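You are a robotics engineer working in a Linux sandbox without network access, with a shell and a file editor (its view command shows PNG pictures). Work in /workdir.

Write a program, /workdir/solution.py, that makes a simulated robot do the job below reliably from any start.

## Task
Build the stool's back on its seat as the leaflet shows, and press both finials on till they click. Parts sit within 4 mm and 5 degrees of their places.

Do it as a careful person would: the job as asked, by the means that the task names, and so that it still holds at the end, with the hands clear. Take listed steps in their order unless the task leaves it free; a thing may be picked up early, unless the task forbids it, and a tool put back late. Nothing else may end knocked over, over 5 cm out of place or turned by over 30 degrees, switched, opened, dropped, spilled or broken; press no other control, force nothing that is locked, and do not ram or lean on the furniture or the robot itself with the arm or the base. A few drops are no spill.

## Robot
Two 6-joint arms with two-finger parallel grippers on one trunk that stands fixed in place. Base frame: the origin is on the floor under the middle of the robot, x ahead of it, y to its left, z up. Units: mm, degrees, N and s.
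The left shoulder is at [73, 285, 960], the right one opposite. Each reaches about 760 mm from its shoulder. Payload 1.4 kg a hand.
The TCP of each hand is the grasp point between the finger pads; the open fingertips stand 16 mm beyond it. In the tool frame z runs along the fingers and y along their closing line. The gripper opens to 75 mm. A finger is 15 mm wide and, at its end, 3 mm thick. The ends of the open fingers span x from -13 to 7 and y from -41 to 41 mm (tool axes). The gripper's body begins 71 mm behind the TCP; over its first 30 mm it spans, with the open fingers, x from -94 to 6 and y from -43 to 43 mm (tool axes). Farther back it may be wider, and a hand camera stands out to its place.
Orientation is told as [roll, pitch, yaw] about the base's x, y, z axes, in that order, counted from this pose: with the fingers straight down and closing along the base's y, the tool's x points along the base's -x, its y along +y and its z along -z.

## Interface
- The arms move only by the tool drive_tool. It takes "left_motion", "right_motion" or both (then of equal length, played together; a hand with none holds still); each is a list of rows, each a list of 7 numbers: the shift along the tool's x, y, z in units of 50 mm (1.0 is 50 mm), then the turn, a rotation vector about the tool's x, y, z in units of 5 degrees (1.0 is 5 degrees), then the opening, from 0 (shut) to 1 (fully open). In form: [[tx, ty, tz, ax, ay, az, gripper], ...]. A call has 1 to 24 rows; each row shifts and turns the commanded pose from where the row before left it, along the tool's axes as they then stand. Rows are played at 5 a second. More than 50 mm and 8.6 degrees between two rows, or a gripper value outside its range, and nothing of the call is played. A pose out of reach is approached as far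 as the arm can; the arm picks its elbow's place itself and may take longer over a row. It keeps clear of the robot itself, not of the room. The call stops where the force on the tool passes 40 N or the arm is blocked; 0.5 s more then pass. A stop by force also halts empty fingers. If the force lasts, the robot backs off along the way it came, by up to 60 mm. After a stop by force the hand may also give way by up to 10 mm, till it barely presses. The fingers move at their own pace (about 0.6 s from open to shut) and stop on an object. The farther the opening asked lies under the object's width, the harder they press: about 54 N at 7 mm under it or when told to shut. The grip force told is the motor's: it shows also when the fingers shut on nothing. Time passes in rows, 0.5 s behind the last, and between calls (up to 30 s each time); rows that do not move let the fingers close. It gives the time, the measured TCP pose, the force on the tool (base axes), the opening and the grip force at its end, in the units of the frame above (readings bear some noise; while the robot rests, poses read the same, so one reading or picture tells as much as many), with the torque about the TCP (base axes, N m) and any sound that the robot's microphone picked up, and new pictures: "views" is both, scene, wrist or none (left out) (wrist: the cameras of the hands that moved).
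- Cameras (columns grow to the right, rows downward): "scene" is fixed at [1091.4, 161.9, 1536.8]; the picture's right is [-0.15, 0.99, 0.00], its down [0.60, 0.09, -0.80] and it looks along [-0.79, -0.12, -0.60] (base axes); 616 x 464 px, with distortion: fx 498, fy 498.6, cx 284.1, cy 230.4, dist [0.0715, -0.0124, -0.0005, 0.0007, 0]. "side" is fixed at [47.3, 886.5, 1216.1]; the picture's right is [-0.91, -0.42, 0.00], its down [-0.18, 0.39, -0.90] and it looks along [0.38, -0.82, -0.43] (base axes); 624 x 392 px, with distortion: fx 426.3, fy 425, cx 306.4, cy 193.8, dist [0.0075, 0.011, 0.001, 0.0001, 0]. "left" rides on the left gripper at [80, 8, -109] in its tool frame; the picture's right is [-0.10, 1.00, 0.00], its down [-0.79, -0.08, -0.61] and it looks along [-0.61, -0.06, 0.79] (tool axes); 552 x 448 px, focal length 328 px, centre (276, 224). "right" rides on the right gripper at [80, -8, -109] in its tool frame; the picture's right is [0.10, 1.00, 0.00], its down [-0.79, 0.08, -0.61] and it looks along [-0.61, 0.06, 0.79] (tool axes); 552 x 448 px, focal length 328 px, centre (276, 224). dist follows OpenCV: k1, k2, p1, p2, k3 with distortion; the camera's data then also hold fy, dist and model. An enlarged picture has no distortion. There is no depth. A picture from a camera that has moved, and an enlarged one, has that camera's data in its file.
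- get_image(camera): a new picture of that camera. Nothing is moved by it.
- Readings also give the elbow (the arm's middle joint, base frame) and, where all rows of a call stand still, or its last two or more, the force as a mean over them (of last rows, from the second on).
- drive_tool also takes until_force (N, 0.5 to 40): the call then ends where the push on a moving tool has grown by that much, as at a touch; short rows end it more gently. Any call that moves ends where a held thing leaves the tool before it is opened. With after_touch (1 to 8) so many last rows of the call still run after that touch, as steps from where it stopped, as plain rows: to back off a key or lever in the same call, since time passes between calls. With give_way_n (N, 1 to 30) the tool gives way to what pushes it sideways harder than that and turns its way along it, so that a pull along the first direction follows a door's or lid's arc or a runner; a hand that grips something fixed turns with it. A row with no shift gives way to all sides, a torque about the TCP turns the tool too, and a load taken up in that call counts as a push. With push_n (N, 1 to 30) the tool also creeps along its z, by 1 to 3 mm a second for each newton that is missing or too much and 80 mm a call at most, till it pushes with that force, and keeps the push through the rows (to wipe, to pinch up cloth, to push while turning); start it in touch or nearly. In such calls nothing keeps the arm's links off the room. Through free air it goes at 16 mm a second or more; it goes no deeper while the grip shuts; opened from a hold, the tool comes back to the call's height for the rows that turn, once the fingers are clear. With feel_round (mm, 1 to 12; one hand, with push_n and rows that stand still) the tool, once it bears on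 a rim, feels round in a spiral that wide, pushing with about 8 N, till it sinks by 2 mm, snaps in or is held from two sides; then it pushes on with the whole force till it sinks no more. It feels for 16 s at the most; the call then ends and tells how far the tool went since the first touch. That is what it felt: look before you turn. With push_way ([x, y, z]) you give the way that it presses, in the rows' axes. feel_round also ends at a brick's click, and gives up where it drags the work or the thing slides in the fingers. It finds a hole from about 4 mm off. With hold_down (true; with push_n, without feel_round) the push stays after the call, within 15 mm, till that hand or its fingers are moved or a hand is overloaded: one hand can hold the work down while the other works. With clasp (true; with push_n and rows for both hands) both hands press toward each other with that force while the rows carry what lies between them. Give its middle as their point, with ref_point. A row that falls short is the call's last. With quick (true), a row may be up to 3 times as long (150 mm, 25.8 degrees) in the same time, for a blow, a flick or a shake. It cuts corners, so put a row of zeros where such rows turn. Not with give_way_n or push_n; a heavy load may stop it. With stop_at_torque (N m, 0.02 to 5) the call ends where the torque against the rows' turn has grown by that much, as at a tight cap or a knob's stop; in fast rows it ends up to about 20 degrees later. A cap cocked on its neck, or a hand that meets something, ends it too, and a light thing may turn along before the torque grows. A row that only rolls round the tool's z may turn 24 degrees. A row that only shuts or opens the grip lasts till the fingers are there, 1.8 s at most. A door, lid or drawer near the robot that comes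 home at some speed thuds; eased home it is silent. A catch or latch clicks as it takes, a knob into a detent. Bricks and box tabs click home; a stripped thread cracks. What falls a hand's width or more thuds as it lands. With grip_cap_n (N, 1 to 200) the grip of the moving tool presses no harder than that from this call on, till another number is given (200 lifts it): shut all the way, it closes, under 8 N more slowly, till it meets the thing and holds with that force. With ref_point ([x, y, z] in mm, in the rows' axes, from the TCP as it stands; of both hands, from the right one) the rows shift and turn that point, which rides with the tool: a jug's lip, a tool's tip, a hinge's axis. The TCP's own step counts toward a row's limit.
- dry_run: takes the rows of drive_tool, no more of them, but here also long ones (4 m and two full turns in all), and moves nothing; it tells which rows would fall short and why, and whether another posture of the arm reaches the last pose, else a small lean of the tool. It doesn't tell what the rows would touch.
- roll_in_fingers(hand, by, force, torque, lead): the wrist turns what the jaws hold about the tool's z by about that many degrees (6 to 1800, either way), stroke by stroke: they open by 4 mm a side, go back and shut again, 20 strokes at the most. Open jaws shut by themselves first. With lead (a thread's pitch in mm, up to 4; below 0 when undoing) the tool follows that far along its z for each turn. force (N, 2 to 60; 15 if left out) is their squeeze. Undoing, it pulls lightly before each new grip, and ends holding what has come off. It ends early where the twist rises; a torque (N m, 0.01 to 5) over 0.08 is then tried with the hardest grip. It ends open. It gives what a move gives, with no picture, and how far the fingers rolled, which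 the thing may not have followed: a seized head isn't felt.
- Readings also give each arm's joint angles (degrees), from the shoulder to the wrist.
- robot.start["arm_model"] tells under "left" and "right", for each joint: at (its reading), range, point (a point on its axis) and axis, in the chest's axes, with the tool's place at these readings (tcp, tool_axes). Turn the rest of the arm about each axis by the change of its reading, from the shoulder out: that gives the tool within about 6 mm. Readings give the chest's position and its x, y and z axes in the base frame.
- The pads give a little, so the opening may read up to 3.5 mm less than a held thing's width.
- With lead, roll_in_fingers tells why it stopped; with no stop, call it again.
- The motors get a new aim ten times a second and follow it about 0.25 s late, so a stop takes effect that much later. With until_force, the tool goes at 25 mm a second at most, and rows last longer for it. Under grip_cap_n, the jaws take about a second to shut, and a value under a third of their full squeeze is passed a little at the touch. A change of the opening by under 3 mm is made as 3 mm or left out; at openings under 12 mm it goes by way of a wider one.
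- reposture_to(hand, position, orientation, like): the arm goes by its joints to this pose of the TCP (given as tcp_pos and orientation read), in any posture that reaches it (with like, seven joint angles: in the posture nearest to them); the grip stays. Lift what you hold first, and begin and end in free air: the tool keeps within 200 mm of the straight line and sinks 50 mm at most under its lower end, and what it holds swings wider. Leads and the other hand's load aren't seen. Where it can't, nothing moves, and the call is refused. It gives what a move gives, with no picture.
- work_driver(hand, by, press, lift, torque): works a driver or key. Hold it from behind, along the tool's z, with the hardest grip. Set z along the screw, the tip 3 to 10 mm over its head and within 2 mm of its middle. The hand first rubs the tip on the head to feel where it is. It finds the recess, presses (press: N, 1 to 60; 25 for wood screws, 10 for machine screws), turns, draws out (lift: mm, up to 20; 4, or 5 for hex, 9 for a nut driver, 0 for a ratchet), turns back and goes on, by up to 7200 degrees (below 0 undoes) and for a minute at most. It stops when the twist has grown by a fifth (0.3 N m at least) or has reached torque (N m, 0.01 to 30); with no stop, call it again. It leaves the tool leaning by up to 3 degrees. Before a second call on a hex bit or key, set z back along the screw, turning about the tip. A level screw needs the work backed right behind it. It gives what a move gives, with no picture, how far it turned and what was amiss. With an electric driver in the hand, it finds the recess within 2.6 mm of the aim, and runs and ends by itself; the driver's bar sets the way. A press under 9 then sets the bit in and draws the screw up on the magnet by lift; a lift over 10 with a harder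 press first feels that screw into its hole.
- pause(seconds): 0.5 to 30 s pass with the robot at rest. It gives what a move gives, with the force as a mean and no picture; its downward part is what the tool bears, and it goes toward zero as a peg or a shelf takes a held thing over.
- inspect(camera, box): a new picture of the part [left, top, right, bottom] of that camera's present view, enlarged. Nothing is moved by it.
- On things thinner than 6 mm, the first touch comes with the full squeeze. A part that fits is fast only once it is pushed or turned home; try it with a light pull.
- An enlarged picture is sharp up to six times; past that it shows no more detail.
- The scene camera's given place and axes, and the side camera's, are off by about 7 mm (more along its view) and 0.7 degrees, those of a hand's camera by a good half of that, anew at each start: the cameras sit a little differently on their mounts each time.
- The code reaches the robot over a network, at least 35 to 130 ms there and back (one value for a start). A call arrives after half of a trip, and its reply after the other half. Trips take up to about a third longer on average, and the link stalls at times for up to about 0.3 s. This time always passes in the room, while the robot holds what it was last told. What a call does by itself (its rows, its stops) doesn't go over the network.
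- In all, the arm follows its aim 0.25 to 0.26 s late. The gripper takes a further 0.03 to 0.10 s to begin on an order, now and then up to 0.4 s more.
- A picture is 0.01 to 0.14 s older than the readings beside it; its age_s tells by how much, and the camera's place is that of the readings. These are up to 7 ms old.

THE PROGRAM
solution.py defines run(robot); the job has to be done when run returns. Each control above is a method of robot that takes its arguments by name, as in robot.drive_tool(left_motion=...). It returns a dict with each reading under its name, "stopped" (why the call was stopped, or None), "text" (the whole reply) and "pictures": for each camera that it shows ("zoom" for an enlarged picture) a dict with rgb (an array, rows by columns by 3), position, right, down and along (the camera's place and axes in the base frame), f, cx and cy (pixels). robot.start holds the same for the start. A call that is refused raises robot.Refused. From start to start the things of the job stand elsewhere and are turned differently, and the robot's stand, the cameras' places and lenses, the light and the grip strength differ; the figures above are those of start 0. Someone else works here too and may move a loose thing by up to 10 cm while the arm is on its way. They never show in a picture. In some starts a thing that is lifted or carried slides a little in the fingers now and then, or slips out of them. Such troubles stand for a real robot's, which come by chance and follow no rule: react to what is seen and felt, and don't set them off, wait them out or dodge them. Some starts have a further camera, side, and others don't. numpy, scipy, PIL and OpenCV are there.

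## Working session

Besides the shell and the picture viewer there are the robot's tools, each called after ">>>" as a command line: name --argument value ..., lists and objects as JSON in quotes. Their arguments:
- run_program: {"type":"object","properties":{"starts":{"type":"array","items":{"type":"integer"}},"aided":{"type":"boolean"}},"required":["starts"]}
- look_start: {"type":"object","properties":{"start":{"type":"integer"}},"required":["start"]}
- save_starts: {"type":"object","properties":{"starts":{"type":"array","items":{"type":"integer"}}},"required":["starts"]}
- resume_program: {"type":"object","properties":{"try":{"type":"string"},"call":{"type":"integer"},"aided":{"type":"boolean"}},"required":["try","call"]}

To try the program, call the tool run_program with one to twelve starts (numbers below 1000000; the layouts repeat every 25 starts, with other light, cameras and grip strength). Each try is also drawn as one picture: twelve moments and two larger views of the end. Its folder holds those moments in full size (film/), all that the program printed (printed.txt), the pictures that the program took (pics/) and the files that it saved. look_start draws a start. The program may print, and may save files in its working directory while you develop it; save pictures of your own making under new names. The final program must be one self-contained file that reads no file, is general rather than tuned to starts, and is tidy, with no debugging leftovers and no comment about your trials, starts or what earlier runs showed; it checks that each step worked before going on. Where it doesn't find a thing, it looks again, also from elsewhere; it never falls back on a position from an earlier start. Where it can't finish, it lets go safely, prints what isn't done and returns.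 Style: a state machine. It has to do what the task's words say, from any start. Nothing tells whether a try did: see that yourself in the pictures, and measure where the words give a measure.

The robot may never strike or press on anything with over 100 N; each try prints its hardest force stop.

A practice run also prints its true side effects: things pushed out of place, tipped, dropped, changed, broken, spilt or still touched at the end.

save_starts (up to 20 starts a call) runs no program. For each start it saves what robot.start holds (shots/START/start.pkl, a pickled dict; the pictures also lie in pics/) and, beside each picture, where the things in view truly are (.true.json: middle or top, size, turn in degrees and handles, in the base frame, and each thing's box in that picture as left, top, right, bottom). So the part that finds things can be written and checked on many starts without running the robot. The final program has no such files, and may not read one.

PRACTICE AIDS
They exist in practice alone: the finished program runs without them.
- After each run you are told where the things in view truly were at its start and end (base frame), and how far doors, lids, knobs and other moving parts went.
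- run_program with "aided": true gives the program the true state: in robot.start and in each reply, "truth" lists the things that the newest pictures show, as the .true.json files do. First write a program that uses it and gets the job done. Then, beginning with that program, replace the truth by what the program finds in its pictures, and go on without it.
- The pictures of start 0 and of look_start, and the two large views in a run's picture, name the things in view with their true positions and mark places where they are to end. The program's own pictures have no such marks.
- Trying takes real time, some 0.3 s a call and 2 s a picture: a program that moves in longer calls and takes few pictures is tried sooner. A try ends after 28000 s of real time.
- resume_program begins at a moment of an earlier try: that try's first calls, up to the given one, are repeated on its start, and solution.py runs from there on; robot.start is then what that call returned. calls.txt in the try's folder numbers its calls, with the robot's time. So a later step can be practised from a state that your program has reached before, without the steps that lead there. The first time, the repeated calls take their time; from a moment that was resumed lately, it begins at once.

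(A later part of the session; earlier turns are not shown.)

```bash
cd /workdir && cat src/b_see.py src/c_parts.py
```

```text
# ---------------------------------------------------------------------------------------- pictures

HOLE_ANGLES = (np.arange(8) - 3.5) * 19.571
HOLES = 132.0 * heading(HOLE_ANGLES)
HOLE_RADII = np.array([9.0] + [6.3] * 6 + [9.0])
HOLE_SHADOWS = HOLES - 0.6 * UP   # the dark disc of a hole lies a little under its rim
FOCAL, PICTURE = 328.5, np.array([552, 448])
HUES = {"pale": (32, 62, 80, 88), "brown": (22, 31, 52, 64), "red": (-20, -10, 25, 32)}  # rising, full, fading


def eye_pose(eye, target, roll, above):
    """A hand camera's pose that shows the target in the part of the picture that the fingers leave free."""
    along = unit(target - eye)
    right = unit(np.cross(UP, along))
    axes = np.stack([right, np.cross(along, right), along], -1)
    return frame(eye, axes=axes) @ spun(roll) @ frame(turn=np.multiply.outer(above, [-1, 0, 0]))


def rays(camera, points):
    """Where points lie in a camera's view, as tangents."""
    local = (points - place(camera)[..., None, :]) @ camera[..., :3, :3]
    return local[..., :2] / np.maximum(local[..., 2:], 1.0)


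def hue_and_strength(rgb):
    logs = np.log(rgb + 4)
    a, b = logs[..., 0] - logs[..., 1], logs[..., 1] - logs[..., 2]
    return np.degrees(np.arctan2(b, a)), np.hypot(a, b)


class View:
    """A picture of a hand camera, with the readings at which it was taken."""

    def __init__(self, arm, picture, space, ignore=()):
        self.arm, self.play, self.space, self.ignore = arm, arm.play, space, ignore
        self.screens = [each.screen() for each in space.arms]
        self.joints = arm.joints_at(picture_pose(picture) @ inverse(arm.mount))
        if np.isnan(self.joints).any():
            self.joints = arm.joints
        self.rgb = np.asarray(picture["rgb"])
        self.focal, self.centre = picture["f"], np.array([picture["cx"], picture["cy"]]) - 0.5
        self.jitter, self.correction = np.zeros(len(ERROR_SPREAD)), np.eye(4)
        self.layers = {}

    @property
    def camera(self):
        tool = self.arm.pose_at(self.joints, self.play, self.arm.error + self.jitter)
        return self.correction @ tool @ self.arm.lens()

    def pixels(self, points):
        return rays(self.camera, points) * self.focal + self.centre

    def frames(self, points):
        pixels = self.pixels(points)
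        return ((pixels > 2) & (pixels < np.subtract(self.rgb.shape[1::-1], 3))).all(-1)

    def shows(self, points):
        return self.frames(points) & self.space.in_sight(place(self.camera), points, self.screens, self.ignore)

    def sample(self, image, pixels):
        count = pixels.size // 2
        grid = np.zeros((count // 512 + 1, 512, 2), np.float32)
        grid.reshape(-1, 2)[:count] = pixels.reshape(-1, 2)
        values = cv2.remap(image, grid, None, cv2.INTER_LINEAR, borderMode=cv2.BORDER_CONSTANT)
        return values.reshape((-1,) + image.shape[2:])[:count].reshape(pixels.shape[:-1] + image.shape[2:])

    def layer(self, tint):
        """The picture's colours, and as a fourth channel how well they fit wood or paint of this tint."""
        if tint not in self.layers:
            rgb = cv2.GaussianBlur(self.rgb.astype(np.float32), (0, 0), 0.7) / self.arm.white.astype(np.float32)
            hues, strength = hue_and_strength(rgb)
            hues = np.where(self.rgb[..., 0] > 248, np.minimum(hues, 72), hues)
            likeness = np.interp(hues, HUES[tint], [0, 1, 1, 0]) * np.interp(strength, [0.17, 0.28], [0, 1])
            likeness *= np.interp(rgb[..., 0] - rgb[..., 2], [8, 18], [0, 1])
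            self.layers[tint] = np.dstack([rgb, likeness]).astype(np.float32)
        return self.layers[tint]

    def plan(self, image, low, high, height, step):
        """A level plane as the picture shows it, and the points of that plane."""
        x, y = np.meshgrid(np.arange(low[0], high[0], step), np.arange(low[1], high[1], step), indexing="ij")
        points = np.stack([x, y, np.full(x.shape, height)], -1)
        return self.sample(image, self.pixels(points)), points

    def dark_discs(self, low, high, step=0.5):
        """Points of the seat's plane at which a round hole shows."""
        red = self.rgb[..., 0].astype(np.float32)
        red = cv2.GaussianBlur(red, (0, 0), 0.5 * max(1, self.focal / FOCAL))
        plan, points = self.plan(red + 1, low, high, HOLE_SHADOWS[0, 2], step)
        found = []
        for radius in np.unique(HOLE_RADII):
            half = int((radius + 3.5) / step)
            distance = np.hypot(*np.mgrid[-half:half + 1, -half:half + 1]) * step
            disc = np.clip((distance - radius) / 1.5 + 0.5, 0, 1).astype(np.float32)
            match = cv2.matchTemplate(plan, disc, cv2.TM_CCOEFF_NORMED)
            for i, j in np.argwhere((match > 0.8) & (match == cv2.dilate(match, np.ones((9, 9)))))[:200]:
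                patch, peak = plan[i:i + 2 * half + 1, j:j + 2 * half + 1], match[i - 1:i + 2, j - 1:j + 2]
                rim = patch[disc == 1]
                if peak.size < 9 or patch.min() < 0.5 or patch[disc == 0].mean() > 0.62 * rim.mean() or rim.mean() < 25:
                    continue
                slope = np.array([peak[2, 1] - peak[0, 1], peak[1, 2] - peak[1, 0], 0]) / 2
                bend = 2 * peak[1, 1] - np.array([peak[2, 1] + peak[0, 1], peak[1, 2] + peak[1, 0], 0]) + 1e-6
                found.append((peak[1, 1], points[i + half, j + half] + step * slope / bend))
        discs = []
        for _, point in sorted(found, key=lambda pair: -pair[0]):
            discs += [point] if all(norm(point - other) > 10 for other in discs) else []
        return np.array(discs).reshape(-1, 3)


# ------------------------------------------------------------------------------------- calibration

class Sighting:
    """The holes that one view showed; it outlives the picture."""

    def __init__(self, view):
        self.joints, self.play = view.joints, view.play
        self.holes, self.seen = np.arange(8), np.zeros((8, 2))
        self.noise = 0.25 / view.focal + 0.12 / norm(HOLES - place(view.camera))

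    def linear(self, arm):
        """The holes' predicted rays, their slopes by the arm's errors, and their own scatter."""
        errors = arm.error + np.vstack([np.zeros(len(arm.error)), 0.01 * np.eye(len(arm.error))])
        cameras = arm.pose_at(self.joints, self.play, errors) @ arm.lens(errors)
        predicted = rays(cameras, HOLE_SHADOWS[self.holes]).reshape(len(errors), -1)
        slopes = (predicted[1:] - predicted[0]).T / 0.01
        scatter = slopes * VIEW_SPREAD ** 2 @ slopes.T + np.diag(np.repeat(self.noise[self.holes], 2) ** 2)
        return predicted[0], slopes, scatter


def match_holes(predicted, covariance, seen):
    """Pairs holes with seen discs so that as many as possible agree with one another."""
    best = 0, {}
    for seed in [(hole, disc) for hole in range(len(predicted) // 2) for disc in range(len(seen))]:
        mean, spread, pairs, worth = predicted, covariance, {}, 0
        while len(pairs) < len(predicted) // 2:
            blocks = np.array([spread[k:k + 2, k:k + 2] for k in range(0, len(mean), 2)]) + 1e-12 * np.eye(2)
            misses = seen - mean.reshape(-1, 1, 2)
            costs = np.einsum("hdi,hij,hdj->hd", misses, np.linalg.inv(blocks), misses)
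            costs[list(pairs)], costs[:, list(pairs.values())] = np.inf, np.inf
            doubt = costs + np.linalg.slogdet(blocks)[1][:, None]
            hole, disc = np.unravel_index(np.where(costs < 16, doubt, np.inf).argmin(), costs.shape) if pairs else seed
            if not costs[hole, disc] < 16:
                break
            gain = spread[:, 2 * hole:2 * hole + 2] @ np.linalg.inv(blocks[hole])
            mean, spread = mean + gain @ misses[hole, disc], spread - gain @ spread[2 * hole:2 * hole + 2]
            pairs[hole], worth = disc, worth + 17 - costs[hole, disc]
        best = max(best, (worth, pairs), key=lambda pair: pair[0])
    return best[1]


def calibrate(arm, rounds=2):
    """Fits the arm's errors to all of its sightings."""
    for _ in range(rounds):
        knowledge, pull = np.diag(arm.spread ** -2.0), (arm.expected - arm.error) / arm.spread ** 2
        for sighting in arm.sightings:
            predicted, slopes, scatter = sighting.linear(arm)
            weighted = np.linalg.solve(scatter, slopes).T
            knowledge, pull = knowledge + weighted @ slopes, pull + weighted @ (sighting.seen.ravel() - predicted)
        arm.doubt = np.linalg.inv(knowledge)
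        arm.error = arm.error + arm.doubt @ pull


def register(view, holes=range(8), least=2):
    """Ties a view to the open holes that it shows, and returns their numbers."""
    arm, sighting = view.arm, Sighting(view)
    reach = 25 if len(arm.sightings) > 2 else 90
    seen = rays(view.camera, view.dark_discs(HOLES.min(0) - reach, HOLES.max(0) + reach))
    sighting.holes = np.array(holes, int)
    if min(len(seen), len(sighting.holes)) < least:
        return []
    predicted, slopes, scatter = sighting.linear(arm)
    rough = 3 if arm.sightings else 30
    pairs = match_holes(predicted, 2 * slopes @ arm.doubt @ slopes.T + rough * scatter, seen)
    if len(pairs) < least:
        return []
    sighting.holes, sighting.seen = sighting.holes[list(pairs)], seen[list(pairs.values())]
    arm.sightings.append(sighting)
    calibrate(arm, 1 if len(arm.sightings) > 5 else 3)
    predicted, slopes, scatter = sighting.linear(arm)
    view.jitter = VIEW_SPREAD ** 2 * (slopes.T @ np.linalg.solve(scatter, sighting.seen.ravel() - predicted))
    return list(sighting.holes)


def find_arc(view):
    """The shift and turn of the arc of holes in a view whose frame is still a guess, or None."""
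    discs = view.dark_discs((-260, -380), (420, 380), step=1.0)
    best = 0, None
    for yaw in range(-40, 41, 4):
        pattern = apply(spun(yaw), HOLES)
        for shift in (discs[:, None] - pattern).reshape(-1, 3):
            misses = norm((pattern + shift)[:, None] - discs).min(1)
            best = max(best, (np.exp(-(misses / 20) ** 2).sum() - abs(yaw) / 60, frame(shift) @ spun(yaw)),
                       key=lambda pair: pair[0])
    return best[1] if best[0] > 5.5 else None


def find_fingertips(views):
    """The camera's shift on the tool, from views of the open fingertips in front of the seat; or None."""
    arm = views[0].arm
    warmth = np.max([view.rgb / arm.white @ [1, 0, -1] for view in views], 0).astype(np.float32)
    warmth = cv2.GaussianBlur(warmth, (0, 0), 0.6)
    tips = FINGERTIP + np.outer([-1, 1], [0, arm.width / 2 + 1.5, 0])
    sights = []
    for left, top in (rays(arm.mount, tips) * FOCAL + views[0].centre - [28, 32]).astype(int):
        patch = cv2.resize(warmth[top:top + 64, left:left + 56], None, fx=4, fy=4, interpolation=cv2.INTER_CUBIC)
        dark = patch < (np.median(patch[:40]) + np.percentile(patch[150:], 12)) / 2
        count, labels = cv2.connectedComponents(dark.astype(np.uint8))
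        finger = dark & (labels == np.bincount(labels[-1][dark[-1]], minlength=count).argmax())
        row = finger.any(1).argmax()
        if not 0 < row < 215 or not 11 < finger[row + 40].sum() / 4 < 21:
            return None
        pixel = [left + (np.nonzero(finger[row + 4:row + 16])[1].mean() + 0.5) / 4 - 0.5, top + row / 4 - 0.5]
        sights.append(arm.mount[:3, :3] @ np.r_[(pixel - views[0].centre) / FOCAL, 1])
    sights = np.array(sights)
    depths, misfit = np.linalg.lstsq(np.c_[-sights[0], sights[1]], tips[1] - tips[0], rcond=None)[:2]
    return (tips - sights * depths[:, None]).mean(0) - place(arm.mount) if misfit[0] < 6 else None


def table_white(views):
    """The colour of the grey table top beside the seat, scaled to a mean of one."""
    ring = np.concatenate([radius * heading(np.arange(-100, 101, 3)) + TABLE * UP for radius in (195, 215, 235)])
    colours = np.vstack([view.sample(view.rgb, view.pixels(ring[None]))[0] for view in views]).astype(float)
    colours = colours[(colours.min(1) > 50) & (colours.max(1) < 250) & (hue_and_strength(colours)[1] < 0.38)]
    return np.median(colours / colours.mean(1, keepdims=True), 0) if len(colours) > 20 else np.ones(3)


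# ------------------------------------------------------------------------------------------- parts

class Part:
    """A kind of part. Its shape is points on its edges, each with the normals of the two faces that meet there."""

    def __init__(self, name, tint, edges, balls):
        self.name, self.tint, self.edges, self.balls = name, tint, np.array(edges, float), np.array(balls, float)
        self.middle = self.balls[:, :3].mean(0)
        self.turned, self.width = False, 0.0
        self.light_grip = 200                 # the grip in which it is lowered into place
        self.lying = np.eye(4)                # its pose when it lies on a top with its middle over the origin
        self.probes = np.zeros((0, 7))        # centre, radius and direction of slices, for a quick search
        self.grasps = np.zeros((0, 4, 4))     # tool poses in the part's frame
        self.grasp_costs, self.last_grasp_costs = np.zeros(0), np.zeros(0)

    def outline(self, eye):
        """The edge points on the outline as seen from eye (in the part's frame), and their outward normals."""
        points, *faces = np.moveaxis(self.edges, 1, 0)
        first, second = ((normals * (eye - points)).sum(1) for normals in faces)
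        normals = faces[0] * abs(second)[:, None] + faces[1] * abs(first)[:, None]
        points, normals = points[first * second < 0], unit(normals[first * second < 0])
        if self is FINIAL:  # its collar may be in line with its ball
            free = norm(np.cross(self.middle - points, unit(eye - points))) > 13.8
            points, normals = points[free], normals[free]
        return points, normals

    def lay(self, pitch, height):
        turned = frame(turn=[0, pitch, 0])
        self.lying = frame(-at(turned, self.middle) * [1, 1, 0] + height * UP) @ turned

    def allow(self, grasps, costs, last_costs):
        """Keeps the grasps in which the part is clear of the palm and the camera."""
        body = moved_balls(grasps, hand_balls(self.width)[2 * len(FINGER_SHAPE):])
        clear = (ball_distance(body[..., :3], [self.balls]) - body[..., 3]).min(-1) > 0
        self.grasps, self.grasp_costs, self.last_grasp_costs = grasps[clear], costs[clear], last_costs[clear]

    def twins(self, pose, rolls=(0,)):
        """The poses that look the same as this one and are worth trying for a grasp."""
        if not self.turned:
            return pose[None]
        if lean(pose) < 35:
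            return pose @ spun(np.arange(0, 360, 7.5))
        return pose @ spun(bearing(pose[2, :3]) + np.add.outer([0, 180], rolls).ravel())


def combinations(*choices):
    return [grid.ravel() for grid in np.meshgrid(*choices)]


def turned_part(name, profile, spacing):
    """A part turned on a lathe, from its heights and radii; the origin is the middle of its lower end."""
    profile = np.array(profile, float)
    corners = np.vstack([[0, 0], profile, [profile[-1, 0], 0]])
< truncated lines 281-297 >
...profile[-1, 1], int(profile[-1, 0] / widest) + 1)
    balls = [[0, 0, height, np.interp(height + np.array([-4, 0, 4]), *profile.T).max()] for height in heights]
    part = Part(name, "pale", edges, balls)
    part.turned = True
    return part


def make_peg(name, profile, width, belly):
    part = turned_part(name, profile, 4.5)
    part.width, part.light_grip = width, 4
    part.lay(90, width / 2)
    part.probes = np.array([np.r_[ball, way * UP] for ball in part.balls[::2] for way in (1, -1)])
    heights, depths, tilts = combinations([belly, belly + 30], [0, 9], np.arange(-86, 87, 4))
    costs = (heights > belly) * 3.0 + depths / 4
    part.allow(hand_pose(np.outer(heights, UP), 0, tilts) @ frame(np.outer(-depths, UP)), costs,
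               np.where((tilts > 45) & (tilts < 80), ((tilts - 56) / 7) ** 2, np.inf))
    return part


def make_finial():
    ball = [(22 - 15 * np.cos(angle), 15 * np.sin(angle)) for angle in np.radians(np.arange(40, 175, 12))]
    part = turned_part("finial", [(0, 11), (4, 11), (8, 8.5)] + ball, 3.0)
    part.width, part.middle, part.balls = 30.0, 22 * UP, np.array([[0, 0, 22, 15], [0, 0, 7, 10.0]])
    part.lay(79, 10.8)
    part.probes = np.array([np.r_[part.balls[0], way] for way in np.vstack([heading(np.arange(0, 360, 45)), UP, -UP])])
    across, last = np.arange(-45, 126, 5), np.arange(0, 41, 5)
    styles = np.array([(-25, 4), (-10, 4), (5, 4), (20, 4), (35, 4), (45, 4), (43, 9), (46, 9), (49, 9), (44, 12), (46, 12)])
    yaws, numbers = combinations(np.arange(0, 360, 12), range(len(styles)))
    tilts, depths = styles[numbers].T
    askew = inverse(part.lying) @ hand_pose(15 * UP, yaws, tilts) @ frame(np.outer(-depths, UP))
    part.allow(np.vstack([hand_pose(part.middle, 0, np.r_[last, across]) @ frame(-4 * UP), askew]),
               np.r_[0 * last, 0 * across, depths / 2 + 8 * np.sin(np.radians(yaws)) ** 2],
               np.r_[((last - 10) / 12) ** 2, np.full(len(across) + len(yaws), np.inf)])
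    return part


def make_rail(inner=117.0, outer=147.0, span=75.0, height=32.0):
    """The origin is the middle of its arc, level with its underside."""
    edges, levels = [], np.arange(2, height, 4)
    for radius, out in ((inner, -1), (outer, 1)):
        for a in np.linspace(-span, span, 51):
            edges += [(radius * heading(a) + z * UP, out * heading(a), up * UP) for z, up in ((0, -1), (height, 1))]
            edges += [(radius * heading(a) + z * UP, out * heading(a - 1.5), out * heading(a + 1.5))
                      for z in levels if out > 0]
    for a in (-span, span):
        end = heading(a + np.sign(a) * 90)
        edges += [(radius * heading(a) + z * UP, end, up * UP)
                  for radius in np.arange(inner + 2, outer, 3) for z, up in ((0, -1), (height, 1))]
        edges += [(radius * heading(a) + z * UP, end, out * heading(a))
                  for radius, out in ((inner, -1), (outer, 1)) for z in np.arange(1.5, height, 3)]
    angles = np.linspace(6 - span, span - 6, 19)
    part = Part("rail", "brown", edges, np.c_[132 * heading(angles) + height / 2 * UP, np.full(19, 18.0)])
    part.width, part.middle = outer - inner, np.array([88.6, 0, height / 2])
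    part.lay(0, 0)
    ends = [np.r_[ball[:3], 16, way * unit(ball[:3] * [1, 1, 0])] for ball in part.balls[[0, -1]] for way in (1, -1)]
    sides = [np.r_[ball[:3], 20, heading(a + way)] for ball, a in zip(part.balls, angles) for way in (90, -90)]
    part.probes = np.array(2 * ends + sides + 2 * ends)
    angles, ways, tilts = combinations(np.arange(-50, 51, 5), [90, -90], np.arange(-20, 46, 5))
    part.allow(hand_pose(132 * heading(angles) + 20 * UP, angles + ways, tilts), (angles / 25) ** 2, (tilts / 40) ** 2)
    return part


def joined(pieces):
    """Parts in their places, as one shape."""
    edges = [part.edges @ pose[:3, :3].T + np.outer([1, 0, 0], place(pose)) for part, pose in pieces]
    return Part("group", pieces[0][0].tint, np.vstack(edges), np.vstack([moved_balls(pose, part.balls) for part, pose in pieces]))


SPINDLE = make_peg("spindle", [(0, 6), (24, 6), (52, 8.5), (68, 8.5), (144, 5), (158, 5), (164, 2.75)], 17, 64)
POST = make_peg("post", [(0, 8), (20, 8), (20, 12), (36, 12), (42.5, 9.5), (59, 12), (88, 12), (134, 9.5), (142, 13),
                         (150, 13), (150, 8), (180, 8), (183, 6.5), (183, 5), (191, 5), (194, 3.5)], 24, 72)
FINIAL, RAIL = make_finial(), make_rail()
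PIN = turned_part("pin", [(0, 5), (8, 5), (11, 3.5)], 1.0)  # the top of a post
RACK_TOP, RACK_FLOOR, RACK_RIM = -3.0, -23.0, 25.0
PLAIN, SURE, CERTAIN = 0.35, 0.55, 0.8  # shares of its outline at which a part counts as seen


def edge_scores(view, part, poses, points, normals, reach):
    """How well the picture shows an edge of this part at each point, for each pose; and where it is too dark."""
    local = (inverse(view.camera) @ poses).astype(np.float32)
    spots = apply(local, points.astype(np.float32))
    turned = normals.astype(np.float32) @ local[:, :3, :3].transpose(0, 2, 1)
    tangents = spots[..., :2] / np.maximum(spots[..., 2:], 1)
    pixels, outward = tangents * view.focal + view.centre, unit(turned[..., :2] - tangents * turned[..., 2:])
    deep, inner, outer, far = (view.sample(view.layer(part.tint), pixels + way * outward)
                               for way in (-reach - 1.5, -reach, reach, reach + 1.5))
    step = np.log((inner[..., :3] + 12) / (outer[..., :3] + 12))
    mean = step.mean(-1, keepdims=True)
    contrast = np.sqrt(0.3 * mean[..., 0] ** 2 + 1.5 * ((step - mean) ** 2).sum(-1))
    fading = np.clip((deep[..., 3] - far[..., 3]) / 0.3, -1, 1)
    scores = np.minimum(deep[..., 3] / 0.3, 1) * (0.7 * contrast / (contrast + 0.15) + 0.3 * fading)
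    dark = (deep[..., 0] < 45) & (deep[..., 3] < 0.15)
    return np.where(dark, 0.25, scores), dark


def fit(part, views, pose, spread, about=None, rounds=20):
    """The pose near this one whose outline the views show best, and the share of the outline that they show.

    spread is the doubt in shift and turn along the axes of the frame about.
    """
    about = frame(at(pose, part.middle)) if about is None else about
    spread = np.array(spread, float)

    def posed(changes):
        return about @ frame(changes[:, :3] * spread[:3], changes[:, 3:] * spread[3:]) @ inverse(about) @ pose

    def outlines(best):
        for view in views:
            points, normals = part.outline(place(inverse(best) @ view.camera))
            shown = view.shows(apply(best, points))
            if shown.sum() > 5:
                yield view, points[shown], normals[shown]

    def ranked(changes, shown, reach):
        poses, worth = posed(changes), -0.25 * (changes ** 2).sum(1)
        for view, points, normals in shown:
            worth += edge_scores(view, part, poses, points, normals, reach)[0].sum(1)
        return changes[np.argsort(-worth)]

    trials = np.vstack([np.zeros(6), 1.2 * CHANCE.normal(size=(60 * rounds, 6))]) * (spread > 0)
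    lines = (np.eye(6)[spread > 0, None] * np.linspace(-1, 1, 17)[:, None] ** 3).reshape(-1, 6) * 2
    for number, reach in enumerate(np.geomspace(3.5, 1.0, rounds)):
        if number % 4 == 0:
            shown = list(outlines(posed(trials[:1])[0]))
        elite = ranked(trials, shown, reach)[:max(12, 40 - 2 * number)]
        a, b, c = elite[CHANCE.integers(len(elite), size=(3, 110))]
        noise = CHANCE.normal(size=a.shape) * (CHANCE.random(a.shape) < 0.35) * 0.6 * 0.85 ** number * (spread > 0)
        trials = np.vstack([elite, a + CHANCE.uniform(0, 0.9, (len(a), 1)) * (b - c) + noise]
                           + [elite[0] + lines] * (number % 3 == 1))
    best = posed(trials[:4].mean(0)[None])
    results = [edge_scores(view, part, best, points, normals, 1.5) for view, points, normals in outlines(best[0])]
    good = sum((scores > 0.38).sum() for scores, _ in results)
    return best[0], good / (sum((1 - 0.7 * dark).sum() for _, dark in results) + 5)


def peaks(image, least, apart):
    """The local maxima of an image that reach least, highest first."""
    tops = np.argwhere((image >= least) & (image == cv2.dilate(image, np.ones((apart, apart)))))
    return [tuple(top) for top in tops[np.argsort(-image[tuple(tops.T)])]]


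def find_pegs(views, low, high):
    """The spindles and posts that stand in the rack between two corners, as part and pose."""
    columns = []
    for height in np.arange(12, 130, 13):
        plans = [view.plan(view.layer("pale"), low, high, height, 2.0) for view in views]
        pale = [np.where(plan[..., 0] < 40, 0.5, np.minimum(plan[..., 3] / 0.6, 1)) for plan, _ in plans]
        columns.append(np.prod(np.array(pale) + 0.05, 0) ** (1.5 / len(views)))
    standing, points = cv2.GaussianBlur(np.mean(columns, 0).astype(np.float32), (0, 0), 1.5), plans[0][1]
    feet = [frame(np.r_[points[spot][:2], RACK_FLOOR]) for spot in peaks(standing, 0.5, 19)[:14]]
    pegs = []
    for part, count, least in ((POST, 2, SURE), (SPINDLE, 6, PLAIN)):
        fits = [fit(part, views, foot, [3, 3, 1, 0.8, 0.8, 0], rounds=10) for foot in feet]
        best = [k for k in np.argsort([-quality for _, quality in fits])[:count] if fits[k][1] > least]
        pegs += [(part, frame(np.r_[at(fits[k][0], part.middle)[:2], RACK_FLOOR])) for k in best]
        feet = [foot for k, foot in enumerate(feet) if k not in best]
    return pegs


def find_red_blocks(views, low, high, step=3.0):
    """The corners of the red things on the table (the rack and the seat's stops), the largest first."""
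    votes = []
    for view in views:
        (red, points), (pale, _) = (view.plan(view.layer(tint), low, high, -9.0, step) for tint in ("red", "pale"))
        votes.append(np.where((red[..., 3] < 0.5) & ((red[..., 0] < 75) | (pale[..., 3] > 0.5)), 0, 2 * red[..., 3] - 1))
    red = cv2.GaussianBlur(np.sum(votes, 0).astype(np.float32), (0, 0), 1.0) > 0.4
    _, _, stats, _ = cv2.connectedComponentsWithStats(cv2.morphologyEx(red.astype(np.uint8), cv2.MORPH_OPEN, np.ones((3, 3))))
    return [(points[top, left, :2], points[top + rows - 1, left + columns - 1, :2])
            for left, top, columns, rows, area in sorted(stats[1:], key=lambda row: -row[4]) if area * step ** 2 > 300]


def share_shown(part, view, pose):
    if not view.frames(at(pose, part.middle)[None])[0]:
        return 0.0
    return view.shows(apply(pose, part.outline(place(inverse(pose) @ view.camera))[0][::3])).mean()


def likely_poses(part, view, low, high):
    """Poses in which the part might lie on a top between two corners, and how well their slices match the view."""
    step = 8.0 if part is RAIL else 4.0
    x, y = combinations(np.arange(low[0], high[0], step), np.arange(low[1], high[1], step))
    spots = np.c_[x, y, 0 * x]
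    spots[:, 2] = view.space.ground(spots)
    turns = spun(np.arange(0, 360, 360 if part is FINIAL else 8)) @ part.lying
    eye, (red, _, _, likeness) = place(view.camera), cv2.split(view.layer(part.tint))
    if part.turned:
        likeness *= np.clip(4 * (red / (cv2.blur(red, (61, 61)) + 1) - 0.7), 0, 1)
    for ball in [ball for name, balls in view.space.things.items() if name not in view.ignore for ball in balls]:
        if view.frames(ball[None, :3])[0]:
            radius = (ball[3] + 5) * view.focal / norm(ball[:3] - eye) + 2
            cv2.circle(likeness, view.pixels(ball[None, :3])[0].astype(int).tolist(), int(radius), 0, -1)
    core = apply(turns, part.probes[[len(part.probes) // 2], :3])[:, 0]
    likely = np.nonzero(view.sample(likeness, view.pixels(spots + core[:, None])) > 0.3)
    poses, scores = frame(spots[likely[1]]) @ turns[likely[0]], []
    for some in np.array_split(poses, len(poses) // 20000 + 1):
        centres = apply(some, part.probes[:, :3])
        across = unit(np.cross(part.probes[:, 4:] @ some[:, :3, :3].transpose(0, 2, 1), centres - eye))
        inner, outer = (view.sample(likeness, view.pixels(centres + across * reach[:, None]))
                        for reach in (0.5 * part.probes[:, 3], part.probes[:, 3] + 5))
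        scores.append(np.minimum(inner - outer, 0.5).mean(1))
    scores = np.concatenate(scores)
    poses, scores = poses[scores > 0.05], scores[scores > 0.05]
    free = view.space.gap(moved_balls(poses, part.balls), view.ignore) > -8
    return poses[free], scores[free]


def find_lying(part, views, low, high):
    """Poses in which the views agree that this part lies on a top, with their quality, the best first."""
    tables = [likely_poses(part, view, low, high) for view in views]
    middles = [at(poses, part.middle) for poses, _ in tables]
    guesses = []
    for (poses, scores), own in zip(tables, middles):
        left = scores.copy()
        for _ in range(5):
            if left.max(initial=0) < 0.15:
                break
            pose, middle = poses[left.argmax()], own[left.argmax()]
            left[norm(own - middle) < 25] = 0
            opinions = [(others[norm(theirs - middle) < 14].max(initial=0), norm(place(view.camera) - middle), view)
                        for view, (_, others), theirs in zip(views, tables, middles) if share_shown(part, view, pose) > 0.7]
            if opinions:
                support = sum(score for score, _, _ in opinions) / (len(opinions) + 0.3)
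                guesses.append((support, pose, max(opinions, key=lambda opinion: opinion[0] - opinion[1] / 2000)[2]))
    found = []
    for support, pose, view in sorted(guesses, key=lambda guess: -guess[0]):
        if support > 0.12 and len(found) < 4 and all(norm(at(pose, part.middle) - at(other, part.middle)) > 25 for other, _ in found):
            found.append(settle(part, [view], pose, rounds=10))
    return sorted((pair for pair in found if pair[1] > SURE), key=lambda pair: -pair[1])


def settle(part, views, pose, rounds=20):
    """Fits a part that rests on a top near this pose; a finial may have rolled, fallen or stood up, a peg lie either way."""
    middle = at(pose, part.middle)
    about = frame(middle) @ spun(bearing(pose[:3, 2]))
    if part is RAIL:
        return fit(part, views, pose, [6, 6, 1, 0.3, 0.3, 7], frame(place(pose)), rounds + 4)
    if part is FINIAL:
        ground = middle * [1, 1, 0] + (middle[2] - (22 if lean(pose) < 35 else 15)) * UP
        trials = [(frame(ground), [5, 5, 1.5, 0, 0, 0])]
        trials += [(frame(ground) @ spun(yaw) @ part.lying, [5, 5, 1.5, 0, 0, 25]) for yaw in range(0, 360, 60)]
        pose, spread = max(((fit(part, views, guess, spread, rounds=8), spread) for guess, spread in trials),
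                           key=lambda trial: trial[0][1])
        return fit(part, views, pose[0], np.array(spread) / 2, rounds=rounds)
    if lean(pose) < 35:
        return fit(part, views, pose, [3, 3, 2, 1, 1, 0], rounds=rounds)
    leaning = len(views) > 1
    return max((fit(part, views, about @ spun(yaw) @ inverse(about) @ pose, [8, 4, 2 + 6 * leaning, 0, 1.5 + 5 * leaning, 5],
                    about, rounds) for yaw in (0, 180)), key=lambda trial: trial[1])
```

```bash
cd /workdir && cat src/d_bench.py src/e_plan.py; sed -n 50,75p src/c_parts.py
```

```text
# ------------------------------------------------------------------------------------------- bench

ARC_MIDDLE = np.array([95.0, 0, 0])
WORK_AREA = np.array([[-230.0, -610], [350, 600]])
PARKED = np.array([-12.0, -12, 100, 62, 90, 0])
FIXTURES = {
    "table": box([-600, -1200, TABLE - 100], [900, 1200, TABLE]),
    "seat": box([-146, -161, TABLE], [30, 161, 0], 25),
    "seat's round": box([-161, -161, TABLE], [161, 161, 0], 161),
    "leaflet": box([212, 110, TABLE], [500, 560, 240]),
}


class Bench:
    """The two arms, their cameras and what is known to stand round them."""

    def __init__(self, robot):
        self.robot = robot
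        self.arms = self.left, self.right = Arm(robot, "left"), Arm(robot, "right")
        self.space = Space(self.arms)
        self.space.boxes["unseen"] = box([-600, -1200, TABLE - 100], [900, 1200, 165])

    def other(self, arm):
        return self.right if arm is self.left else self.left

    def nearest_first(self, point):
        return sorted(self.arms, key=lambda arm: norm(arm.foot - point))

    def picture(self, arm, around=None, ignore=()):
        """A new view; with around, enlarged to show those points."""
        if around is None:
            picture = self.robot.get_image(camera=arm.name)["pictures"][arm.name]
        else:
            pixels = rays(arm.pose @ arm.lens(), around) * FOCAL + PICTURE / 2
            size = PICTURE * np.clip(((np.ptp(pixels, axis=0) + 50) / PICTURE).max(), 0.25, 1)
            low = np.clip((pixels.min(0) + pixels.max(0) - size) / 2, 0, PICTURE - size)
            picture = self.robot.inspect(camera=arm.name, box=[int(edge) for edge in (*low, *low + size)])["pictures"]["zoom"]
        return View(arm, picture, self.space, ignore)

    def park(self, arm):
        if abs(arm.joints - PARKED).max() > 5:
            arm.sweep(self.space.route(arm, PARKED))

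    def travel(self, arm, pose):
        """Takes the hand to a pose; the other arm makes way first where it has to."""
        goal, other = arm.solve(pose), self.other(arm)
        if room(goal) < 1:
            raise Trouble(f"the {arm.name} arm cannot reach the place")
        balls = arm.balls(np.linspace(arm.joints, goal, 12)[4:])
        if (ball_distance(balls[..., :3], [other.balls(other.joints)], 100.0) - balls[..., 3]).min() < 45:
            self.park(other)
        try:
            waypoints = self.space.route(arm, goal)
        except Trouble:
            self.park(other)
            waypoints = self.space.route(arm, goal)
        arm.sweep(waypoints)

    def go_look(self, arm, target, azimuth, elevation, distance, roll=0.0, above=16.0, see=None, ignore=()):
        """Brings the camera near the wanted place, where it is free and sees the points see; False if it cannot."""
        changes = CHANCE.normal(size=(400, 5)) * np.linspace(0, 1.8, 400)[:, None]
        wanted = np.array([azimuth, elevation, distance, roll, above])
        azimuth, elevation, distance, roll, above = (wanted + changes * [14, 7, 0.12 * distance, 12, 2.0]).T
        elevation = np.radians(np.minimum(elevation, 86))[:, None]
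        eyes = target + distance[:, None] * (np.cos(elevation) * heading(azimuth) + np.sin(elevation) * UP)
        joints = arm.solve(eye_pose(eyes, target, roll, above) @ inverse(arm.lens()))
        good = np.flatnonzero(room(joints) > 7)
        good = good[self.space.clearance(arm, joints[good]) > 25][:150]
        costs = (changes[good] ** 2).sum(1)
        if see is not None and len(good):
            costs -= 60 * self.space.in_sight(eyes[good], see, [self.other(arm).screen()], ignore).mean(1)
        for goal in joints[good[np.argsort(costs)][:3]]:
            try:
                waypoints = self.space.route(arm, goal)
            except Trouble:
                continue
            arm.sweep(waypoints)
            return True
        return False

    def look_down(self, target, turn=0.0, elevation=60, distance=330, **options):
        """A view of a point by the nearer arm that can take one, from that arm's side turned by turn; or None."""
        for arm in self.nearest_first(target):
            other = self.other(arm)
            if norm((place(other.pose) - target)[:2]) < 260:
                self.park(other)
            arm.opening = FULL_OPENING
            if self.go_look(arm, target, bearing(arm.foot - target) + arm.side * turn, elevation, distance, **options):
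                return self.picture(arm, ignore=options.get("ignore", ()))
        return None

    def find_seat(self):
        """Finds the arc of holes and makes it the frame of all places."""
        arm = self.left
        for target in [(70, 0, 0), (70, 140, 0), (70, -140, 0), (200, 0, 0), (-30, 0, 0)]:
            if not self.go_look(arm, np.array(target, float), 170, 53, 420):
                continue
            view = self.picture(arm)
            arc = find_arc(view)
            if arc is None:
                continue
            for each in self.arms:
                each.expected[SHIFT] = at(inverse(arc), SHOULDERS[each.name] - FIRST_LOOK)
                each.expected[0] = -each.side * turn_of(arc)[2]
                each.spread[0], each.spread[SHIFT] = 5, 35
                each.error, each.doubt = each.expected.copy(), np.diag(each.spread ** 2)
            if register(view, least=6):
                self.space.boxes = dict(FIXTURES)
                self.space.boxes["unseen left"] = box([-200, 230, TABLE], [900, 1200, 120])
                self.space.boxes["unseen right"] = box([-200, -1200, TABLE], [900, -215, 175])
                return view
            for each in self.arms:
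                each.error[SHIFT], each.error[0] = SHOULDERS[each.name] - FIRST_LOOK, 0
        raise Trouble("the seat's holes were not found")

    def learn_arm(self, arm):
        """Looks at the holes from several sides, to learn the arm's errors and the camera's place and tint."""
        home, views = bearing(arm.foot - ARC_MIDDLE), []
        for azimuth, elevation, distance, roll in [
                (0, 55, 380, 0), (-28, 45, 330, 25), (25, 40, 330, -25), (0, 55, 290, 35), (-8, 22, 260, 0),
                (-35, 30, 270, -20), (15, 50, 300, 0), (-15, 35, 300, 10), (0, 45, 350, -15)]:
            if len(views) < 5 and self.go_look(arm, ARC_MIDDLE, home + arm.side * azimuth, elevation, distance, roll):
                view = self.picture(arm)
                views += [view] if register(view, least=5) else []
        if len(views) < 4:
            raise Trouble(f"the {arm.name} arm's errors could not be learnt")
        arm.white, close_views = table_white(views), []
        for azimuth in (0, 20, -20, 35):
            if self.go_look(arm, np.zeros(3), home + azimuth, 48, 250, above=6):
                close_views.append(self.picture(arm))
                shift = find_fingertips(close_views)
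                if shift is not None:
                    arm.expected[LENS_SHIFT], arm.spread[LENS_SHIFT] = shift, [0.7, 0.4, 0.9]
                    calibrate(arm, 3)
                    register(close_views[-1])
                    arm.learnt = True
                    return views + close_views
        raise Trouble(f"the {arm.name} fingertips were not found")

    def survey(self, views):
        """Maps the rack and the seat's stops and adds to the views; returns the pegs in the rack as part and pose."""
        for x, y, elevation in [(20, 350, 58), (-110, -340, 74), (40, -340, 60), (220, -300, 54)]:
            views += filter(None, [self.look_down(np.array([x, y, TABLE]), 0, elevation, 450, above=19)])
        blocks = find_red_blocks(views, *WORK_AREA)
        if not blocks or (blocks[0][1] - blocks[0][0]).min() < 90:
            raise Trouble("the rack was not found")
        middle, rack_views = np.r_[np.mean(blocks[0], 0), 40], []
        for turn in (-15, 35, -52):
            rack_views += filter(None, [self.look_down(middle, turn, 50, 400, above=17)])
        if len(rack_views) < 2:
            raise Trouble("the rack could not be looked at")
        views += rack_views
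        for number, (low, high) in enumerate(find_red_blocks(views, *WORK_AREA)):
            self.space.boxes[f"block {number}"] = box([*low, TABLE], [*high, -12 if number else RACK_TOP])
        low, high, _ = self.space.boxes["block 0"]
        pegs = find_pegs(rack_views, low - 10, high + 10)
        feet = np.array([place(pose)[:2] for _, pose in pegs])
        if len(pegs) > 5:  # they tell the rack's place better than its outline does
            self.space.boxes["block 0"] = box([*feet.min(0) - RACK_RIM, TABLE], [*feet.max(0) + RACK_RIM, RACK_TOP])
        return pegs


# ---------------------------------------------------------------------------------------- planning

SPARE = 26.0      # how much wider than a part the fingers open
LIFT = 45.0


class Goal:
    """A place in the finished back.

    Its part first meets the others at entry above it; the points marks must be in line by then. The mates
    are shapes that stand in place before it, each with the doubt about its pose.
    """

    def __init__(self, name, part, origin, entry, tolerance=1.2, marks=((0, 0, 0),), mates=()):
        self.name, self.part, self.pose = name, part, frame(origin)
        self.entry, self.tolerance, self.marks, self.mates = entry, tolerance, np.array(marks, float), mates

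    def holds(self, pose):
        """Whether a part with this pose sits in this place."""
        return norm(apply(pose, self.marks) - apply(self.pose, self.marks)).max() < 3.5 and lean(pose) < 4.5


POST_HOLES = {"left": 7, "right": 0}
PEG_GOALS = {hole: Goal(f"spindle {hole}", SPINDLE, HOLES[hole] - 20 * UP, 20) for hole in range(6, 0, -1)}
PEG_GOALS.update({hole: Goal(f"{side} post", POST, HOLES[hole] - 20 * UP, 20) for side, hole in POST_HOLES.items()})
ALL_PEGS = joined([(goal.part, goal.pose) for goal in PEG_GOALS.values()]), [2, 2, 1.5, 0.25, 0.25, 0.25]
RAIL_GOAL = Goal("rail", RAIL, 130 * UP, 44, 2.2, HOLES[[0, 7]], [ALL_PEGS])
FINIAL_GOALS = [Goal(f"{side} finial", FINIAL, HOLES[hole] + 162 * UP, 12,
                     mates=[ALL_PEGS, (joined([(PIN, frame(HOLES[hole] + 163 * UP))]), [1.2, 1.2, 0.4, 0, 0, 0])])
                for side, hole in POST_HOLES.items()]
GOALS = [*PEG_GOALS.values(), RAIL_GOAL, *FINIAL_GOALS]


class Piece:
    """One of the parts on the bench, where it was last seen."""

    def __init__(self, name, part, pose):
        self.name, self.part, self.pose = name, part, pose
        self.fresh = False    # whether it has been seen closely since the last move

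    @property
    def racked(self):
        return self.part in (SPINDLE, POST) and lean(self.pose) < 35 and norm(place(self.pose)) > 170


class Move:
    """One carry: an arm takes a piece with the hand at a pose and brings it to a stop or, with none, to the goal."""

    def __init__(self, cost, piece, goal, arm, hand, stop):
        self.cost, self.piece, self.goal, self.arm, self.hand, self.stop = cost, piece, goal, arm, hand, stop
        self.failures = 0


class Planner:
    """Chooses arms and grasps, and stops at which a part is put down and taken anew."""

    STOP_COST = 14.0

    def __init__(self, space):
        self.space = space

    def rate(self, arm, piece, poses, grasps, rise=LIFT):
        """For each pose of the piece and each grasp, the cost (infinite where it cannot be done) and the hand's pose."""
        twins = [piece.part.twins(pose, (0, -12, 12) if len(poses) == 1 else (0,)) for pose in poses]
        hands = np.concatenate(twins)[:, None] @ grasps
        able = (abs(hands[..., 2, 1]) < 0.35) & (hands[..., 2, 2] < 0.1)
        joints = arm.solve(np.array([hands[able], frame(rise * UP) @ hands[able], hands[able] @ frame([0, 0, -BACK_OFF])]))
        rooms, gaps = room(joints).min(0), np.full(able.sum(), -99.0)
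        gaps[rooms > 4] = self.space.clearance(arm, joints[:, rooms > 4], piece.part.width + SPARE,
                                               ignore=[piece.name, "left", "right"], laden=False).min(0)
        strain = ((joints[0, :, 4] - 90) / 40) ** 2 + ((20 - rooms).clip(0) / 6) ** 2 + ((14 - gaps).clip(0) / 4) ** 2
        strain += norm(place(hands[able]) - arm.foot) / 200 + 40 * (gaps < 2)
        costs = np.full(able.shape, np.inf)
        costs[able] = np.where(gaps > -6, strain + (hands[able][:, 2, 1] / 0.2) ** 2, np.inf)
        ends = np.cumsum([len(each) for each in twins])
        best = np.array([first + costs[first:last].argmin(0) for first, last in zip(np.r_[0, ends], ends)])
        return costs[best, np.arange(len(grasps))], hands[best, np.arange(len(grasps))]

    def stops(self, piece):
        """Free places to put the piece down, and their costs: the rail beside the seat, the others on it."""
        part = piece.part
        if part is RAIL:
            x, y, yaws = combinations([-20, 15, 50], np.sign(at(piece.pose, part.middle)[1]) * np.array([335, 375]), range(0, 360, 15))
        elif part is FINIAL:
            x, y, yaws = combinations([-112, -70], [-105, -35, 35, 105], range(0, 360, 20))
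        else:
            x, y, yaws = combinations([-40], [-55, 0, 55], range(0, 360, 20))
        poses = frame(np.c_[x, y, 0 * x + TABLE * (part is RAIL)]) @ spun(yaws) @ part.lying
        if part is FINIAL:
            poses = np.vstack([poses, frame(np.c_[x, y, 0 * x][yaws == 0])])
        gaps = self.space.gap(moved_balls(poses, part.balls), [piece.name])
        costs = ((45 - gaps).clip(0) / 15) ** 2 + (part is FINIAL) * (place(poses)[:, 0] + 120) / 25
        return poses[gaps > 18], costs[gaps > 18]

    def best_move(self, piece, goal, with_stops):
        """The first move of the cheapest way to the goal; its cost is infinite where there is none."""
        part, arms, tables = piece.part, self.space.arms, []
        stops, stop_costs = self.stops(piece) if with_stops else (np.zeros((0, 4, 4)), np.zeros(0))
        for arm in arms:
            first, hands = self.rate(arm, piece, [piece.pose], part.grasps)
            last = self.rate(arm, piece, [goal.pose], part.grasps, goal.entry + 25)[0] + part.last_grasp_costs
            worth_trying = np.union1d(*(np.argsort(costs[0] + part.grasp_costs)[:30] for costs in (first, last)))
            if part.turned:
                worth_trying = np.union1d(worth_trying, np.flatnonzero(part.grasp_costs < 2.5))
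            between = np.full((len(stops), len(part.grasps)), np.inf)
            if len(stops):
                between[:, worth_trying] = self.rate(arm, piece, stops, part.grasps[worth_trying])[0]
            taking = np.vstack([first, between]) + part.grasp_costs
            if part is FINIAL:  # it goes on its pin only after standing upright, which leaves no doubt about its axis
                taking[np.ix_(lean(np.array([piece.pose, *stops])) > 35, np.isfinite(part.last_grasp_costs))] = np.inf
            tables.append((taking, np.vstack([between, last]), hands[0]))
        to_go = np.r_[np.full(len(stops), np.inf), 0]
        for _ in range(3):
            onward = [(taking[1:] + (putting + to_go[:, None]).min(0)).min(1) for taking, putting, _ in tables]
            to_go[:-1] = np.min(onward, 0) + stop_costs + self.STOP_COST
        totals = np.array([taking[0] + putting + to_go[:, None] for taking, putting, _ in tables])
        which, stop, grasp = np.unravel_index(totals.argmin(), totals.shape)
        return Move(totals.min(), piece, goal, arms[which], tables[which][2][grasp], stops[stop] if stop < len(stops) else None)

    def plan(self, pieces, goals):
        """The best next move for any of these pieces and goals, or None."""
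        for with_stops, limit in ((False, 24), (True, np.inf)):
            move = min((self.best_move(piece, goal, with_stops) for piece in pieces for goal in goals), key=lambda move: move.cost)
            if move.cost < limit:
                return move
        return None

    def ease(self, piece):
        return min((self.rate(arm, piece, [piece.pose], piece.part.grasps)[0] + piece.part.grasp_costs).min()
                   for arm in self.space.arms)

    def gets_shut_in(self, piece):
        """Whether the piece is easier to take now than with the rack empty and the back built."""
        things, now = self.space.things, self.ease(piece)
        self.space.things = {goal.name: moved_balls(goal.pose, goal.part.balls) for goal in GOALS}
        later, self.space.things = self.ease(piece), things
        return now + 1.5 < later


def turned_part(name, profile, spacing):
    """A part turned on a lathe, from its heights and radii; the origin is the middle of its lower end."""
    profile = np.array(profile, float)
    corners = np.vstack([[0, 0], profile, [profile[-1, 0], 0]])
    faces = unit(np.diff(corners, axis=0)) * [1, -1]

    def normal(face, angle):
        return face[0] * heading(angle) + face[1] * UP

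    edges = []
    for start, end, face in zip(corners[:-1], corners[1:], faces):
        count = round(norm(end - start) / spacing) * (face[0] > 0.3)
        for height, radius in start + np.outer((np.arange(count) + 0.5) / max(count, 1), end - start):
            edges += [(radius * heading(a) + height * UP, normal(face, a - 5), normal(face, a + 5))
                      for a in np.arange(0, 360, 10)]
    for (height, radius), below, above in zip(profile, faces[:-1], faces[1:]):
        if below[0] * above[1] > below[1] * above[0]:
            edges += [(radius * heading(a) + height * UP, normal(below, a), normal(above, a))
                      for a in np.linspace(0, 360, int(2 * np.pi * radius / 1.5), endpoint=False)]
    widest = profile[:, 1].max()
    heights = np.linspace(profile[0, 1], profile[-1, 0] - profile[-1, 1], int(profile[-1, 0] / widest) + 1)
    balls = [[0, 0, height, np.interp(height + np.array([-4, 0, 4]), *profile.T).max()] for height in heights]
    part = Part(name, "pale", edges, balls)
    part.turned = True
```

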